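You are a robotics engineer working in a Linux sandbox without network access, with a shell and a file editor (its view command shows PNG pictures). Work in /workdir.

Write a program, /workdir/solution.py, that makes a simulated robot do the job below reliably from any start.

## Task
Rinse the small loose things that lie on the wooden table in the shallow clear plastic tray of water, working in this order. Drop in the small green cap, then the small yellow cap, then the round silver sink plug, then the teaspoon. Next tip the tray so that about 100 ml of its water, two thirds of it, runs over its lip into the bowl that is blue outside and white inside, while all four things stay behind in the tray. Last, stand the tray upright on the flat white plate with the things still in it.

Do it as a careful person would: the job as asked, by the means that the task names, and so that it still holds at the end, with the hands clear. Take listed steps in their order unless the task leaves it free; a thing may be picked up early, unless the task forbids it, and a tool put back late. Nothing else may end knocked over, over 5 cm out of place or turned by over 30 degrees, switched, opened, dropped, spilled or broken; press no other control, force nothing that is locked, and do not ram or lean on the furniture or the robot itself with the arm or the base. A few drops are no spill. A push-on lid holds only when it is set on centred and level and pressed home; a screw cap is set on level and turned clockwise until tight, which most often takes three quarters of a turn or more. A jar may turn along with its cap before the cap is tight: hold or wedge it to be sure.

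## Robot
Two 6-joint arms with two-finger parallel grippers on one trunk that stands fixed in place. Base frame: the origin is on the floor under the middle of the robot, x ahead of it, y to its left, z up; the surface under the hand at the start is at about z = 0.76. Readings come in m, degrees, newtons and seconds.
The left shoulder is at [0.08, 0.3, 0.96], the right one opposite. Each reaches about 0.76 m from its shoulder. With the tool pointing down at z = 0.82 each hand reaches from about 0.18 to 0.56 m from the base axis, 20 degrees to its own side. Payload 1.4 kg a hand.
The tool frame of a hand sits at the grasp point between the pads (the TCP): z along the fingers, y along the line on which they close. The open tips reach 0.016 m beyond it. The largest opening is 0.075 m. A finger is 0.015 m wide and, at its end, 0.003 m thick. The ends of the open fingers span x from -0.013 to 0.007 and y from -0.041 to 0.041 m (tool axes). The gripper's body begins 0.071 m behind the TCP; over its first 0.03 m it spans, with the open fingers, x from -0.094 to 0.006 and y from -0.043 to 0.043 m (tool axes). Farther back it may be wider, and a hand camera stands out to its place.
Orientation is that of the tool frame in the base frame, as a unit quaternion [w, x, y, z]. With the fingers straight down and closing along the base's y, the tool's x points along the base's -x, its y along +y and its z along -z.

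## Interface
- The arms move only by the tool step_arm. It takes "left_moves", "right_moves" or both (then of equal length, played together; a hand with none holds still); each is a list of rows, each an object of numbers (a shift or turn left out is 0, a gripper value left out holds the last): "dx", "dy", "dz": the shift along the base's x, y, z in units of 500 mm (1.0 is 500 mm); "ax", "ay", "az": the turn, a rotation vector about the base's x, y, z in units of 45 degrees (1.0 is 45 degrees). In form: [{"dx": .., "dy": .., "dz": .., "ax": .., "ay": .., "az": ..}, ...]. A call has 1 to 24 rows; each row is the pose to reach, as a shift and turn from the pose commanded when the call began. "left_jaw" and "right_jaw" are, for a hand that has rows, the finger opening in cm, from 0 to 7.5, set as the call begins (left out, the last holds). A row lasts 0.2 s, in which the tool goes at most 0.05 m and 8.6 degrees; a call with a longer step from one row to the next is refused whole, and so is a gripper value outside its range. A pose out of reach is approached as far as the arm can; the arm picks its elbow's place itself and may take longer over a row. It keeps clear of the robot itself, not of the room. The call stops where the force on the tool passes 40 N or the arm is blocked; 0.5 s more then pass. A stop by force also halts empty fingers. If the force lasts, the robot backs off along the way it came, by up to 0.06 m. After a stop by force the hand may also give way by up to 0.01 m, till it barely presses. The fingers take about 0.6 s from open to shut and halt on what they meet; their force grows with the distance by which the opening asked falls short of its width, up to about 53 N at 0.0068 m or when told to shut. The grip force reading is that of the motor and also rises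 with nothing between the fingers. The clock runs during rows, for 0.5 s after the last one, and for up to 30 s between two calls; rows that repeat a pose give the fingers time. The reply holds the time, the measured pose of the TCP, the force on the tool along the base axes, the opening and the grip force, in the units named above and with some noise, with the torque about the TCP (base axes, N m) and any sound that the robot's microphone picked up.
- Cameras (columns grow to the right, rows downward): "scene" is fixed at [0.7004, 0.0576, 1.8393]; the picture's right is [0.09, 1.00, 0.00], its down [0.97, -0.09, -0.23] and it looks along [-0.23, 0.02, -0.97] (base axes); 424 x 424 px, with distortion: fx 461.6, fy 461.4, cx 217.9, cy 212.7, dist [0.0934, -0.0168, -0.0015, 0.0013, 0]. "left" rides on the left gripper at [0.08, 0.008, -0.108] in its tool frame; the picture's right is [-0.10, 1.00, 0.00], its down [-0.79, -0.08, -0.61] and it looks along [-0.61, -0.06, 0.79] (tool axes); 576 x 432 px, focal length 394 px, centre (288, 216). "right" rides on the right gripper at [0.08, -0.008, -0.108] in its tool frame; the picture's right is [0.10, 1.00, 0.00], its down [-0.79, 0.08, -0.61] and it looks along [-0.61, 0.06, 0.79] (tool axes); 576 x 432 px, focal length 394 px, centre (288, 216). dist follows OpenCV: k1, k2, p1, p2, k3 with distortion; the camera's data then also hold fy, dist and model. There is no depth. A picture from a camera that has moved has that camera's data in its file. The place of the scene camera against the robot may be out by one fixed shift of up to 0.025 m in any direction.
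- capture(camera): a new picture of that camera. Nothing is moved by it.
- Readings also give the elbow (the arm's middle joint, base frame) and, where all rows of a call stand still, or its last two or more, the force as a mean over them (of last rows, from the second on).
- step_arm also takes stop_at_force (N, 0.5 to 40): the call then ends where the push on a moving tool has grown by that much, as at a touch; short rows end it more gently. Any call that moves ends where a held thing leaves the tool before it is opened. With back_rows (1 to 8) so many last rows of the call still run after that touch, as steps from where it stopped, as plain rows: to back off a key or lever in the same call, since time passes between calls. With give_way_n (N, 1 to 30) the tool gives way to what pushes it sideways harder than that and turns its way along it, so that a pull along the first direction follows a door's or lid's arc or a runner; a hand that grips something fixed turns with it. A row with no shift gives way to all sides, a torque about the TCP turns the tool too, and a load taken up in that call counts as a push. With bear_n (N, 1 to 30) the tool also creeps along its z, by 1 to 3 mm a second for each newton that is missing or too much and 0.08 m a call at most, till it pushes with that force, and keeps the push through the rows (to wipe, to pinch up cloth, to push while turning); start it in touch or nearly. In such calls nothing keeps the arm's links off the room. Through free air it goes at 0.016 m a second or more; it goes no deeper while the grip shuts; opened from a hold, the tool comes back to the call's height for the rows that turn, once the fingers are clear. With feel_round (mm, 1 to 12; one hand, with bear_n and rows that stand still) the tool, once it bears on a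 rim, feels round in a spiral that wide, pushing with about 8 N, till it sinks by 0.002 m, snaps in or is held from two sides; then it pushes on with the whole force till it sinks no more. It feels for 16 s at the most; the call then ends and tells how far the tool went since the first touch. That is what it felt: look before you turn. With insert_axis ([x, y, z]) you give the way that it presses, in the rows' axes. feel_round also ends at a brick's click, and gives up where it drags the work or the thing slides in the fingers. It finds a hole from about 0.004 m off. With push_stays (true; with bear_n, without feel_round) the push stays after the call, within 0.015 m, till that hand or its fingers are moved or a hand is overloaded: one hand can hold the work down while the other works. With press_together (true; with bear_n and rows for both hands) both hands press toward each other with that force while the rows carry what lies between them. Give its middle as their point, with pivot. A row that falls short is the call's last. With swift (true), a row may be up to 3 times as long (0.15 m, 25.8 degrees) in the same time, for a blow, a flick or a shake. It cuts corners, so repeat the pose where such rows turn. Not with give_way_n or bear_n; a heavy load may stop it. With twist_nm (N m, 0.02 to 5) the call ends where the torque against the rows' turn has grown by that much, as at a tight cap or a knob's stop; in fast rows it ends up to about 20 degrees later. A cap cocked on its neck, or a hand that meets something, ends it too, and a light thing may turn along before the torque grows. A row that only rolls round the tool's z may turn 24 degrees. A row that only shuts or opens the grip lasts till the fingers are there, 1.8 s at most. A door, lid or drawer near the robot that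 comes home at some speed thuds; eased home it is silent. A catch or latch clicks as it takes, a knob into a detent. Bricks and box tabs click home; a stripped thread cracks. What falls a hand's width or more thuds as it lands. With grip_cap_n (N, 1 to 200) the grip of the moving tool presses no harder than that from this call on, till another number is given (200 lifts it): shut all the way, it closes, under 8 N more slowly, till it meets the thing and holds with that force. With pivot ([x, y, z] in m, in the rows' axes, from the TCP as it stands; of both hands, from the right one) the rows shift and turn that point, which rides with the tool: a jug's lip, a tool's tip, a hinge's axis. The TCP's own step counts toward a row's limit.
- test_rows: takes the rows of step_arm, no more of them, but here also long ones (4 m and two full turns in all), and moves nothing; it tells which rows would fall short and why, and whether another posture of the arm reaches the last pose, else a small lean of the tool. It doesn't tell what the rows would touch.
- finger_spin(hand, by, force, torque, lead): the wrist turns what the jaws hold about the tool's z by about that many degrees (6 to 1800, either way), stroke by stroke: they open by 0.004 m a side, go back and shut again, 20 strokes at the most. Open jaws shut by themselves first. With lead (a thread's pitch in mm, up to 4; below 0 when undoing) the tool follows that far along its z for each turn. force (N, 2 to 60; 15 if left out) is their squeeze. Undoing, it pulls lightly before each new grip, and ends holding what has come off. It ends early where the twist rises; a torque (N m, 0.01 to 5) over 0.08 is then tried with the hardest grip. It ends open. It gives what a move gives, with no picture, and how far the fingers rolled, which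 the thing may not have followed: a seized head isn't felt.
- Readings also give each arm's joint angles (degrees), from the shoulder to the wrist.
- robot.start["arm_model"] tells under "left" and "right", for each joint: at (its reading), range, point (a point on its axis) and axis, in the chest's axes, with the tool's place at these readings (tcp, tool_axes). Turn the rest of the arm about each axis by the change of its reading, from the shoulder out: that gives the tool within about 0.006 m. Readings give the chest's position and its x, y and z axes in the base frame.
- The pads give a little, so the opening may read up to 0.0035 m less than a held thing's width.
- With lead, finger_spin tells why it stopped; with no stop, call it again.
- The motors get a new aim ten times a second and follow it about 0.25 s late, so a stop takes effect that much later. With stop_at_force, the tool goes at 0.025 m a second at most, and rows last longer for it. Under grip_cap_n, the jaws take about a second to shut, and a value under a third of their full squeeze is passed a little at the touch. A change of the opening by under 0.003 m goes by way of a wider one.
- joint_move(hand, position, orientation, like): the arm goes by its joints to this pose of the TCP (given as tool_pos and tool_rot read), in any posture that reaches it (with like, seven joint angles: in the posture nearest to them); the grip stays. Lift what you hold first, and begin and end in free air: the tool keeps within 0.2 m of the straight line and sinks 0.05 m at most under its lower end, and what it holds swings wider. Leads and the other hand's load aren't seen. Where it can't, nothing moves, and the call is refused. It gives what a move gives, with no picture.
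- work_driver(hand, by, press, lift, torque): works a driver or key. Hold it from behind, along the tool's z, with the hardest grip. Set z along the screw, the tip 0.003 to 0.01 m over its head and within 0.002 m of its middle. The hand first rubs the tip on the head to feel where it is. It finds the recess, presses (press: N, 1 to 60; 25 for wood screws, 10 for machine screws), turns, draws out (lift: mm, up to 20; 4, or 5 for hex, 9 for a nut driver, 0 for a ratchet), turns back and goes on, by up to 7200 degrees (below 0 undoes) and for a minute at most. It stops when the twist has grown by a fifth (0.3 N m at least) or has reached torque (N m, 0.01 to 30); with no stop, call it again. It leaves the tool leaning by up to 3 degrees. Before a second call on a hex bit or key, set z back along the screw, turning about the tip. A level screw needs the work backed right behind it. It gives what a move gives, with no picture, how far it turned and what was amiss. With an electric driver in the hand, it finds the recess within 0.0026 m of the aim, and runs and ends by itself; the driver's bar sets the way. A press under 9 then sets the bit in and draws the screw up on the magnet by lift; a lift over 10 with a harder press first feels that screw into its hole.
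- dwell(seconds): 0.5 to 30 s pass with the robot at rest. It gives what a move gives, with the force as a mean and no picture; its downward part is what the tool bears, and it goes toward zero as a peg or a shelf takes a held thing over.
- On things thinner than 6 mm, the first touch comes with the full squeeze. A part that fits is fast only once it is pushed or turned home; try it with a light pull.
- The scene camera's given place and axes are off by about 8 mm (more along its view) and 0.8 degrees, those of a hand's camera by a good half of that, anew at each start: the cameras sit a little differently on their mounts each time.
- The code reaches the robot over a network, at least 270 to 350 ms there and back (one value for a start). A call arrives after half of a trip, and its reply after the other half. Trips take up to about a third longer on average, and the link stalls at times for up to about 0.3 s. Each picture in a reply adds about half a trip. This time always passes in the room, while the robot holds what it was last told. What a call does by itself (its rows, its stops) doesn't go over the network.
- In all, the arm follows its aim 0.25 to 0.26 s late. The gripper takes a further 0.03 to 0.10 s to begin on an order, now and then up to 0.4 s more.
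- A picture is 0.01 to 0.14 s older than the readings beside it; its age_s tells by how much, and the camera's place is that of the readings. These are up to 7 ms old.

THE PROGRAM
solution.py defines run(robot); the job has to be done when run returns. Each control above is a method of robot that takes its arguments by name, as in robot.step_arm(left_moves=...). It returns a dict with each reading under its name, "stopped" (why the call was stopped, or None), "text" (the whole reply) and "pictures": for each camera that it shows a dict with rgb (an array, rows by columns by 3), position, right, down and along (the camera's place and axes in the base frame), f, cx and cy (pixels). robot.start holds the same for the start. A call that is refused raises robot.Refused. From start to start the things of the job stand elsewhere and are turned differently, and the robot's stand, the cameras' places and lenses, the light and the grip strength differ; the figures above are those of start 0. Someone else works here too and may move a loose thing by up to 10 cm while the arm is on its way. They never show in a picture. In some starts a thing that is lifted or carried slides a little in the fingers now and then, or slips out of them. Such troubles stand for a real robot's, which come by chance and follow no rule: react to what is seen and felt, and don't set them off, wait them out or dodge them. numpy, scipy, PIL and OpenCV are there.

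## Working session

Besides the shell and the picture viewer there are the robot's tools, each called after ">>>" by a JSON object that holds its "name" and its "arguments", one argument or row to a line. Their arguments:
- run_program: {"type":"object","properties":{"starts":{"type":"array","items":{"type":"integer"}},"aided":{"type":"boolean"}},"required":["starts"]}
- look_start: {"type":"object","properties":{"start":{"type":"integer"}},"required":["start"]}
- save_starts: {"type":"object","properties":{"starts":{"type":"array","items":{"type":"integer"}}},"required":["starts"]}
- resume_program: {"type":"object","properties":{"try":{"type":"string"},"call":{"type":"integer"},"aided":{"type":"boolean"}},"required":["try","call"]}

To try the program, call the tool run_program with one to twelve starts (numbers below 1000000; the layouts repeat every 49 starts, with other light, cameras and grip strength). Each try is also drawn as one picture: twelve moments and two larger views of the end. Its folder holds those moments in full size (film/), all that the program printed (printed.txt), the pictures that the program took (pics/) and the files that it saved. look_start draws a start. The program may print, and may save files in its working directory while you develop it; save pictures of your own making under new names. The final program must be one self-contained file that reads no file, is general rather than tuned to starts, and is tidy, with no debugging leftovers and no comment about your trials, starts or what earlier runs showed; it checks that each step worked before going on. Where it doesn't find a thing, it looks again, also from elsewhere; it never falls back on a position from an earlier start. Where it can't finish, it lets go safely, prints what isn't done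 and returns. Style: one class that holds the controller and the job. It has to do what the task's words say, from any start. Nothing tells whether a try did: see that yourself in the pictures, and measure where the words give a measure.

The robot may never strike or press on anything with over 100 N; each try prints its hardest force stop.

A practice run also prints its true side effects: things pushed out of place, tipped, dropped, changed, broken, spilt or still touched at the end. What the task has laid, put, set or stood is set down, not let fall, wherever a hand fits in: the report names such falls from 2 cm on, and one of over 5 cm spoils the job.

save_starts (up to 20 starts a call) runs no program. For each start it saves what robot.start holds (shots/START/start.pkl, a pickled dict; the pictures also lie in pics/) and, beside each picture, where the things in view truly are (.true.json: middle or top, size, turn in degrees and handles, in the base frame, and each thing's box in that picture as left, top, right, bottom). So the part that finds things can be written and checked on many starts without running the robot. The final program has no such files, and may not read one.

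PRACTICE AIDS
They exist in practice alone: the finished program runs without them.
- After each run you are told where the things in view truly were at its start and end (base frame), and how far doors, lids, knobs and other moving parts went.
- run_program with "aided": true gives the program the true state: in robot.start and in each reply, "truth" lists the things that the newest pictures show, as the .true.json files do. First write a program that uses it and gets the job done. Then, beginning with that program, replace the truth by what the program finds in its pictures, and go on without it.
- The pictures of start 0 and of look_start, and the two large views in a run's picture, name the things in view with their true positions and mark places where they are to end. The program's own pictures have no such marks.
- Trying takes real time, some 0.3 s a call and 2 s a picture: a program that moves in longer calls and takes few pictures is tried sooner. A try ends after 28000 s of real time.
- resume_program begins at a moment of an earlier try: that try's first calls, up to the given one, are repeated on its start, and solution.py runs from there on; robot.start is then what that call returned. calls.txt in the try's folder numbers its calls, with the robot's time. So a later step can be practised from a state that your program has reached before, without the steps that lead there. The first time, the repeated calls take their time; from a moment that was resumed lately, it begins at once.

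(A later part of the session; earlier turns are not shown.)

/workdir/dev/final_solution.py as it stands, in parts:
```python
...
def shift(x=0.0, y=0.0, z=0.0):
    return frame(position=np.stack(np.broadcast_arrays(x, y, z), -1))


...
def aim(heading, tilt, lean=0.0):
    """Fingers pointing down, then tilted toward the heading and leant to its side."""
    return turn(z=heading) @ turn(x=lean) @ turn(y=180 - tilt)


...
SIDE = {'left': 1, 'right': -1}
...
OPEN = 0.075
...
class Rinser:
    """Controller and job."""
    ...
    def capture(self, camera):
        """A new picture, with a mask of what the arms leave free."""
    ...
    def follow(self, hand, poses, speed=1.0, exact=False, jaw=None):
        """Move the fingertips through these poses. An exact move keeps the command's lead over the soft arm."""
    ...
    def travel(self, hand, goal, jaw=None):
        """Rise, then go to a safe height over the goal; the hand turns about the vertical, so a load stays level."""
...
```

View /workdir/dev/m.png

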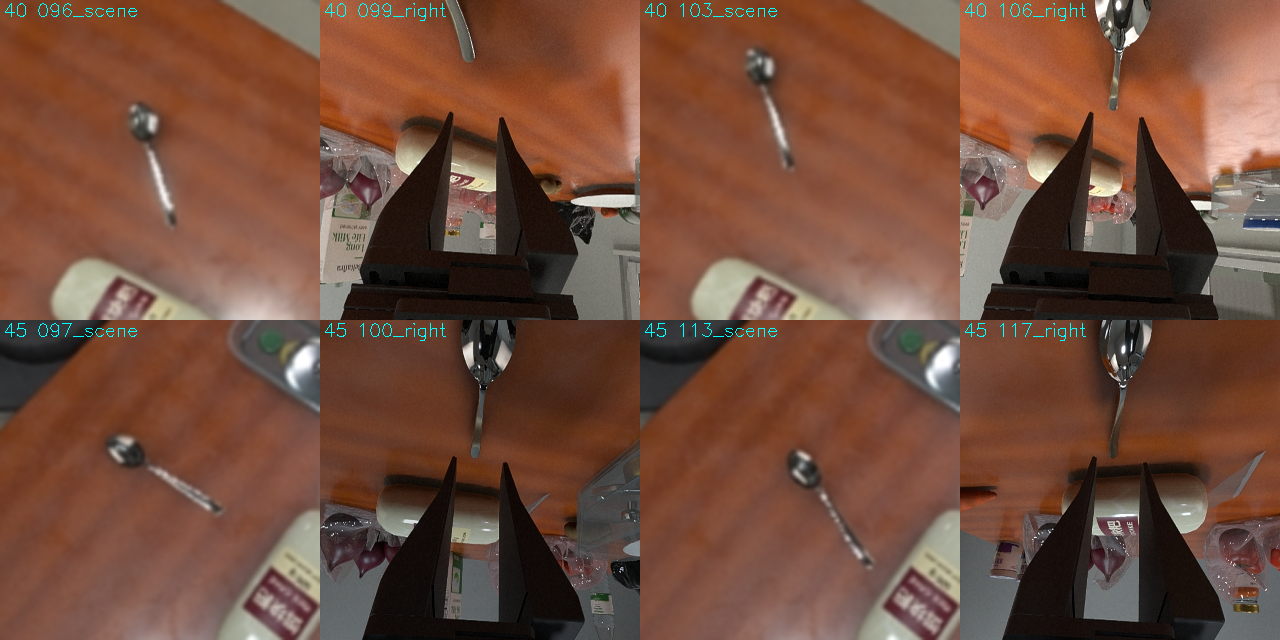

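```bash
cd /workdir && tail -n 2 runs/039_start42/calls.txt runs/039_start3517/calls.txt && cp dev/final_solution.py solution.py && cat >> solution.py <<'EOF'


def run(robot):
    st = robot.start
    print({k: st[k] for k in ('t', 'right_opening', 'right_grasp_force', 'right_tool_pos', 'stopped')})
    if st['t'] < 250:
        return
    robot.start = dict(st, pictures={h: robot.capture(camera=h)['pictures'][h] for h in SIDE})
    s = Rinser(robot)
    for hand, pose in (('right', shift(0.50, 0.02, 0.82) @ aim(50, 35)), ('right', shift(0.60, 0.0, 0.82) @ aim(68, 35)),
                       ('right', shift(0.42, 0.12, 0.82) @ aim(35, 35))):
        s.travel(hand, pose, OPEN)
        s.follow(hand, pose, 0.5)
        r = robot.capture(camera=hand)
        print([t for t in r.get('truth', []) if 'lid' in str(t)])
EOF
```

```text
==> runs/039_start42/calls.txt <==
133 286.9 s step_arm
134 287.3 s capture

==> runs/039_start3517/calls.txt <==
131 284.4 s step_arm
132 284.7 s capture
```

>>> {"name": "resume_program", "arguments": {
  "try": "039_start45",
  "call": 88
}}

```text
start 45: the program ran to its end; ended at 178 s after 0 calls; force stops 0; side effects: none; picture: runs/040_start45/film.png
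truly, at the start (base frame, m): lid middle [0.57, -0.06, 0.765], turned -180.0 degrees; food box top [0.564, 0.036, 0.764], turned 7.0 degrees; lid middle [0.47, -0.06, 0.766], turned -180.0 degrees; plug middle [0.516, -0.257, 0.773], turned 114.0 degrees; teaspoon middle [0.532, -0.147, 0.767], turned -169.0 degrees; food box middle [0.564, 0.036, 0.79], turned 7.0 degrees; cereal bowl middle [0.45, 0.266, 0.794], turned 107.0 degrees; side plate middle [0.68, 0.28, 0.77], turned -180.0 degrees; rice cake pack middle [0.7, -0.15, 0.784], turned -175.0 degrees; carrot middle [0.72, -0.42, 0.778], turned -80.0 degrees; ginger root middle [0.71, 0.1, 0.774], turned -110.0 degrees; film tail middle [0.69, -0.038, 0.771], turned to -0.0 degrees (shut 0.0, open -110.0); cucumber middle [0.67, 0.605, 0.783], turned -88.0 degrees
truly, at the end (base frame, m): food box top [0.564, 0.036, 0.764], turned 7.0 degrees; plug middle [0.579, 0.038, 0.787], turned 70.0 degrees; teaspoon middle [0.574, -0.153, 0.767], turned 170.0 degrees; food box middle [0.564, 0.036, 0.79], turned 7.0 degrees; cereal bowl middle [0.45, 0.266, 0.794], turned 107.0 degrees; side plate middle [0.68, 0.28, 0.77], turned -180.0 degrees; rice cake pack middle [0.7, -0.15, 0.784], turned -175.0 degrees; film tail middle [0.69, -0.038, 0.771], turned to -0.0 degrees (shut 0.0, open -110.0); ginger root middle [0.71, 0.1, 0.774], turned -110.0 degrees; carrot middle [0.72, -0.42, 0.778], turned -80.0 degrees; onion middle [0.861, -0.314, 0.799], turned -70.0 degrees; onion middle [0.898, -0.211, 0.799], turned -110.0 degrees; white plastic bag middle [0.904, -0.272, 0.784]; tomato middle [0.884, 0.039, 0.785], turned 17.0 degrees; onion middle [0.93, -0.281, 0.799], turned -20.0 degrees; tomato middle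 [0.872, 0.116, 0.786], turned -34.0 degrees
truly, parts that move: film tail turns from 0 (shut) to -110 (open) degrees: -0 at the start, -0 to -0 on the way, -0 at the end
{'t': 177.9, 'right_opening': 0.0, 'right_grasp_force': 0.0, 'right_tool_pos': [0.5196, -0.1537, 0.8444], 'stopped': 'stopped in row 1 (right hand): the held thing left the tool; the commanded pose is now the measured one'}
```

>>> {"name": "resume_program", "arguments": {
  "try": "039_start42",
  "call": 133,
  "aided": true
}}

```text
start 42: the program ran to its end; ended at 306 s after 13 calls; force stops 0; side effects: none; picture: runs/041_start42/film.png
truly, at the start (base frame, m): lid middle [0.57, -0.06, 0.765], turned -180.0 degrees; food box top [0.539, 0.082, 0.764], turned 84.0 degrees; lid middle [0.47, -0.06, 0.766], turned -180.0 degrees; plug middle [0.436, -0.245, 0.773], turned -98.0 degrees; teaspoon middle [0.509, -0.264, 0.767], turned -97.0 degrees; food box middle [0.539, 0.082, 0.79], turned 84.0 degrees; cereal bowl middle [0.446, 0.379, 0.794], turned 64.0 degrees; side plate middle [0.68, 0.28, 0.77], turned -180.0 degrees; rice cake pack middle [0.7, -0.15, 0.784], turned -175.0 degrees; carrot middle [0.72, -0.42, 0.778], turned -80.0 degrees; ginger root middle [0.71, 0.1, 0.774], turned -110.0 degrees; film tail middle [0.69, -0.038, 0.771], turned to -0.0 degrees (shut 0.0, open -110.0); cucumber middle [0.67, 0.605, 0.783], turned -88.0 degrees
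truly, at the end (base frame, m): food box top [0.68, 0.276, 0.773], turned 141.0 degrees; plug middle [0.682, 0.273, 0.799], turned -95.0 degrees; teaspoon middle [0.689, 0.288, 0.796], turned -41.0 degrees; food box middle [0.679, 0.276, 0.799], turned 141.0 degrees; cereal bowl middle [0.446, 0.379, 0.794], turned 64.0 degrees; side plate middle [0.68, 0.28, 0.77], turned -180.0 degrees; ginger root middle [0.71, 0.1, 0.774], turned -110.0 degrees; film tail middle [0.69, -0.038, 0.771], turned to -0.0 degrees (shut 0.0, open -110.0); rice cake pack middle [0.7, -0.15, 0.784], turned -175.0 degrees
truly, parts that move: film tail turns from 0 (shut) to -110 (open) degrees: -0 at the start, -0 to -0 on the way, -0 at the end
{'t': 286.9, 'right_opening': 0.075, 'right_grasp_force': 0.1, 'right_tool_pos': [0.2536, -0.3274, 0.988], 'stopped': None}
[{'name': 'lid', 'centre': [0.705, 0.255, 0.779], 'size': [0.027, 0.027, 0.011], 'yaw': -155.0, 'tilt': 2, 'foot_top_z': [0.773, 0.785]}, {'name': 'lid', 'centre': [0.671, 0.291, 0.778], 'size': [0.032, 0.032, 0.013], 'yaw': -92.0, 'tilt': 2, 'foot_top_z': [0.771, 0.786]}]
[{'name': 'lid', 'centre': [0.705, 0.255, 0.779], 'size': [0.027, 0.027, 0.011], 'yaw': -155.0, 'tilt': 2, 'foot_top_z': [0.773, 0.785]}, {'name': 'lid', 'centre': [0.671, 0.291, 0.778], 'size': [0.032, 0.032, 0.013], 'yaw': -92.0, 'tilt': 2, 'foot_top_z': [0.771, 0.786]}]
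[{'name': 'lid', 'centre': [0.705, 0.255, 0.779], 'size': [0.027, 0.027, 0.011], 'yaw': -155.0, 'tilt': 2, 'foot_top_z': [0.773, 0.785]}, {'name': 'lid', 'centre': [0.671, 0.291, 0.778], 'size': [0.032, 0.032, 0.013], 'yaw': -92.0, 'tilt': 2, 'foot_top_z': [0.771, 0.786]}]
```

>>> {"name": "resume_program", "arguments": {
  "try": "039_start3517",
  "call": 131,
  "aided": true
}}

```text
start 3517: the program ran to its end; ended at 303 s after 13 calls; force stops 0; side effects: none; picture: runs/042_start3517/film.png
truly, at the start (base frame, m): lid middle [0.62, -0.06, 0.765], turned -180.0 degrees; food box top [0.511, 0.155, 0.764], turned -18.0 degrees; lid middle [0.52, -0.06, 0.766], turned -180.0 degrees; plug middle [0.614, -0.141, 0.773], turned 179.0 degrees; teaspoon middle [0.611, -0.283, 0.767], turned -140.0 degrees; food box middle [0.511, 0.155, 0.79], turned -18.0 degrees; cereal bowl middle [0.526, 0.404, 0.794], turned 76.0 degrees; side plate middle [0.73, 0.28, 0.77], turned -180.0 degrees; rice cake pack middle [0.75, -0.15, 0.784], turned -175.0 degrees; ginger root middle [0.76, 0.1, 0.774], turned -110.0 degrees; film tail middle [0.74, -0.038, 0.771], turned to -0.0 degrees (shut 0.0, open -110.0)
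truly, at the end (base frame, m): food box top [0.728, 0.278, 0.774], turned -42.0 degrees; plug middle [0.754, 0.256, 0.8], turned -171.0 degrees; teaspoon middle [0.737, 0.286, 0.791], turned 136.0 degrees; food box middle [0.728, 0.278, 0.8], turned -42.0 degrees; cereal bowl middle [0.526, 0.404, 0.794], turned 76.0 degrees; side plate middle [0.73, 0.28, 0.77], turned 180.0 degrees; ginger root middle [0.76, 0.1, 0.774], turned -110.0 degrees; film tail middle [0.74, -0.038, 0.771], turned to -0.0 degrees (shut 0.0, open -110.0); rice cake pack middle [0.75, -0.15, 0.784], turned -175.0 degrees
truly, parts that move: film tail turns from 0 (shut) to -110 (open) degrees: -0 at the start, -0 to -0 on the way, -0 at the end
{'t': 284.4, 'right_opening': 0.075, 'right_grasp_force': 0.1, 'right_tool_pos': [0.2598, -0.3303, 0.9918], 'stopped': None}
[{'name': 'lid', 'centre': [0.746, 0.263, 0.78], 'size': [0.027, 0.027, 0.011], 'yaw': -137.0, 'tilt': 1, 'foot_top_z': [0.774, 0.785]}, {'name': 'lid', 'centre': [0.763, 0.238, 0.781], 'size': [0.032, 0.032, 0.013], 'yaw': 178.0, 'tilt': 1, 'foot_top_z': [0.774, 0.787]}]
[{'name': 'lid', 'centre': [0.746, 0.263, 0.78], 'size': [0.027, 0.027, 0.011], 'yaw': -137.0, 'tilt': 1, 'foot_top_z': [0.774, 0.785]}, {'name': 'lid', 'centre': [0.763, 0.238, 0.781], 'size': [0.032, 0.032, 0.013], 'yaw': 178.0, 'tilt': 1, 'foot_top_z': [0.774, 0.787]}]
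[{'name': 'lid', 'centre': [0.746, 0.263, 0.78], 'size': [0.027, 0.027, 0.011], 'yaw': -137.0, 'tilt': 1, 'foot_top_z': [0.774, 0.785]}, {'name': 'lid', 'centre': [0.763, 0.238, 0.781], 'size': [0.032, 0.032, 0.013], 'yaw': 178.0, 'tilt': 1, 'foot_top_z': [0.774, 0.787]}]
```

```bash
cd /workdir && cp dev/final_solution.py solution.py && md5sum solution.py runs/039_start40/solution.py && tail -n 4 solution.py && python3 - <<'EOF'
import numpy as np
for s in (40,41,42,43,44,45,46,47,48,2001,3517,7730):
    rows=[l.split() for l in open(f'runs/039_start{s}/calls.txt')]
    t=np.array([float(r[1]) for r in rows]); d=np.diff(np.r_[0,t])
    print(s,'cut-short moves:',[(r[0],round(x,1)) for r,x in zip(rows,d) if r[3]=='step_arm' and x<1.12])
EOF
```

```text
d3abb3a911904ad301733f679e58d6a0  solution.py
d3abb3a911904ad301733f679e58d6a0  runs/039_start40/solution.py


def run(robot):
    Rinser(robot).run()
40 cut-short moves: []
41 cut-short moves: []
42 cut-short moves: []
43 cut-short moves: []
44 cut-short moves: []
45 cut-short moves: [('88', np.float64(1.0))]
46 cut-short moves: []
47 cut-short moves: []
48 cut-short moves: []
2001 cut-short moves: []
3517 cut-short moves: []
7730 cut-short moves: []
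```

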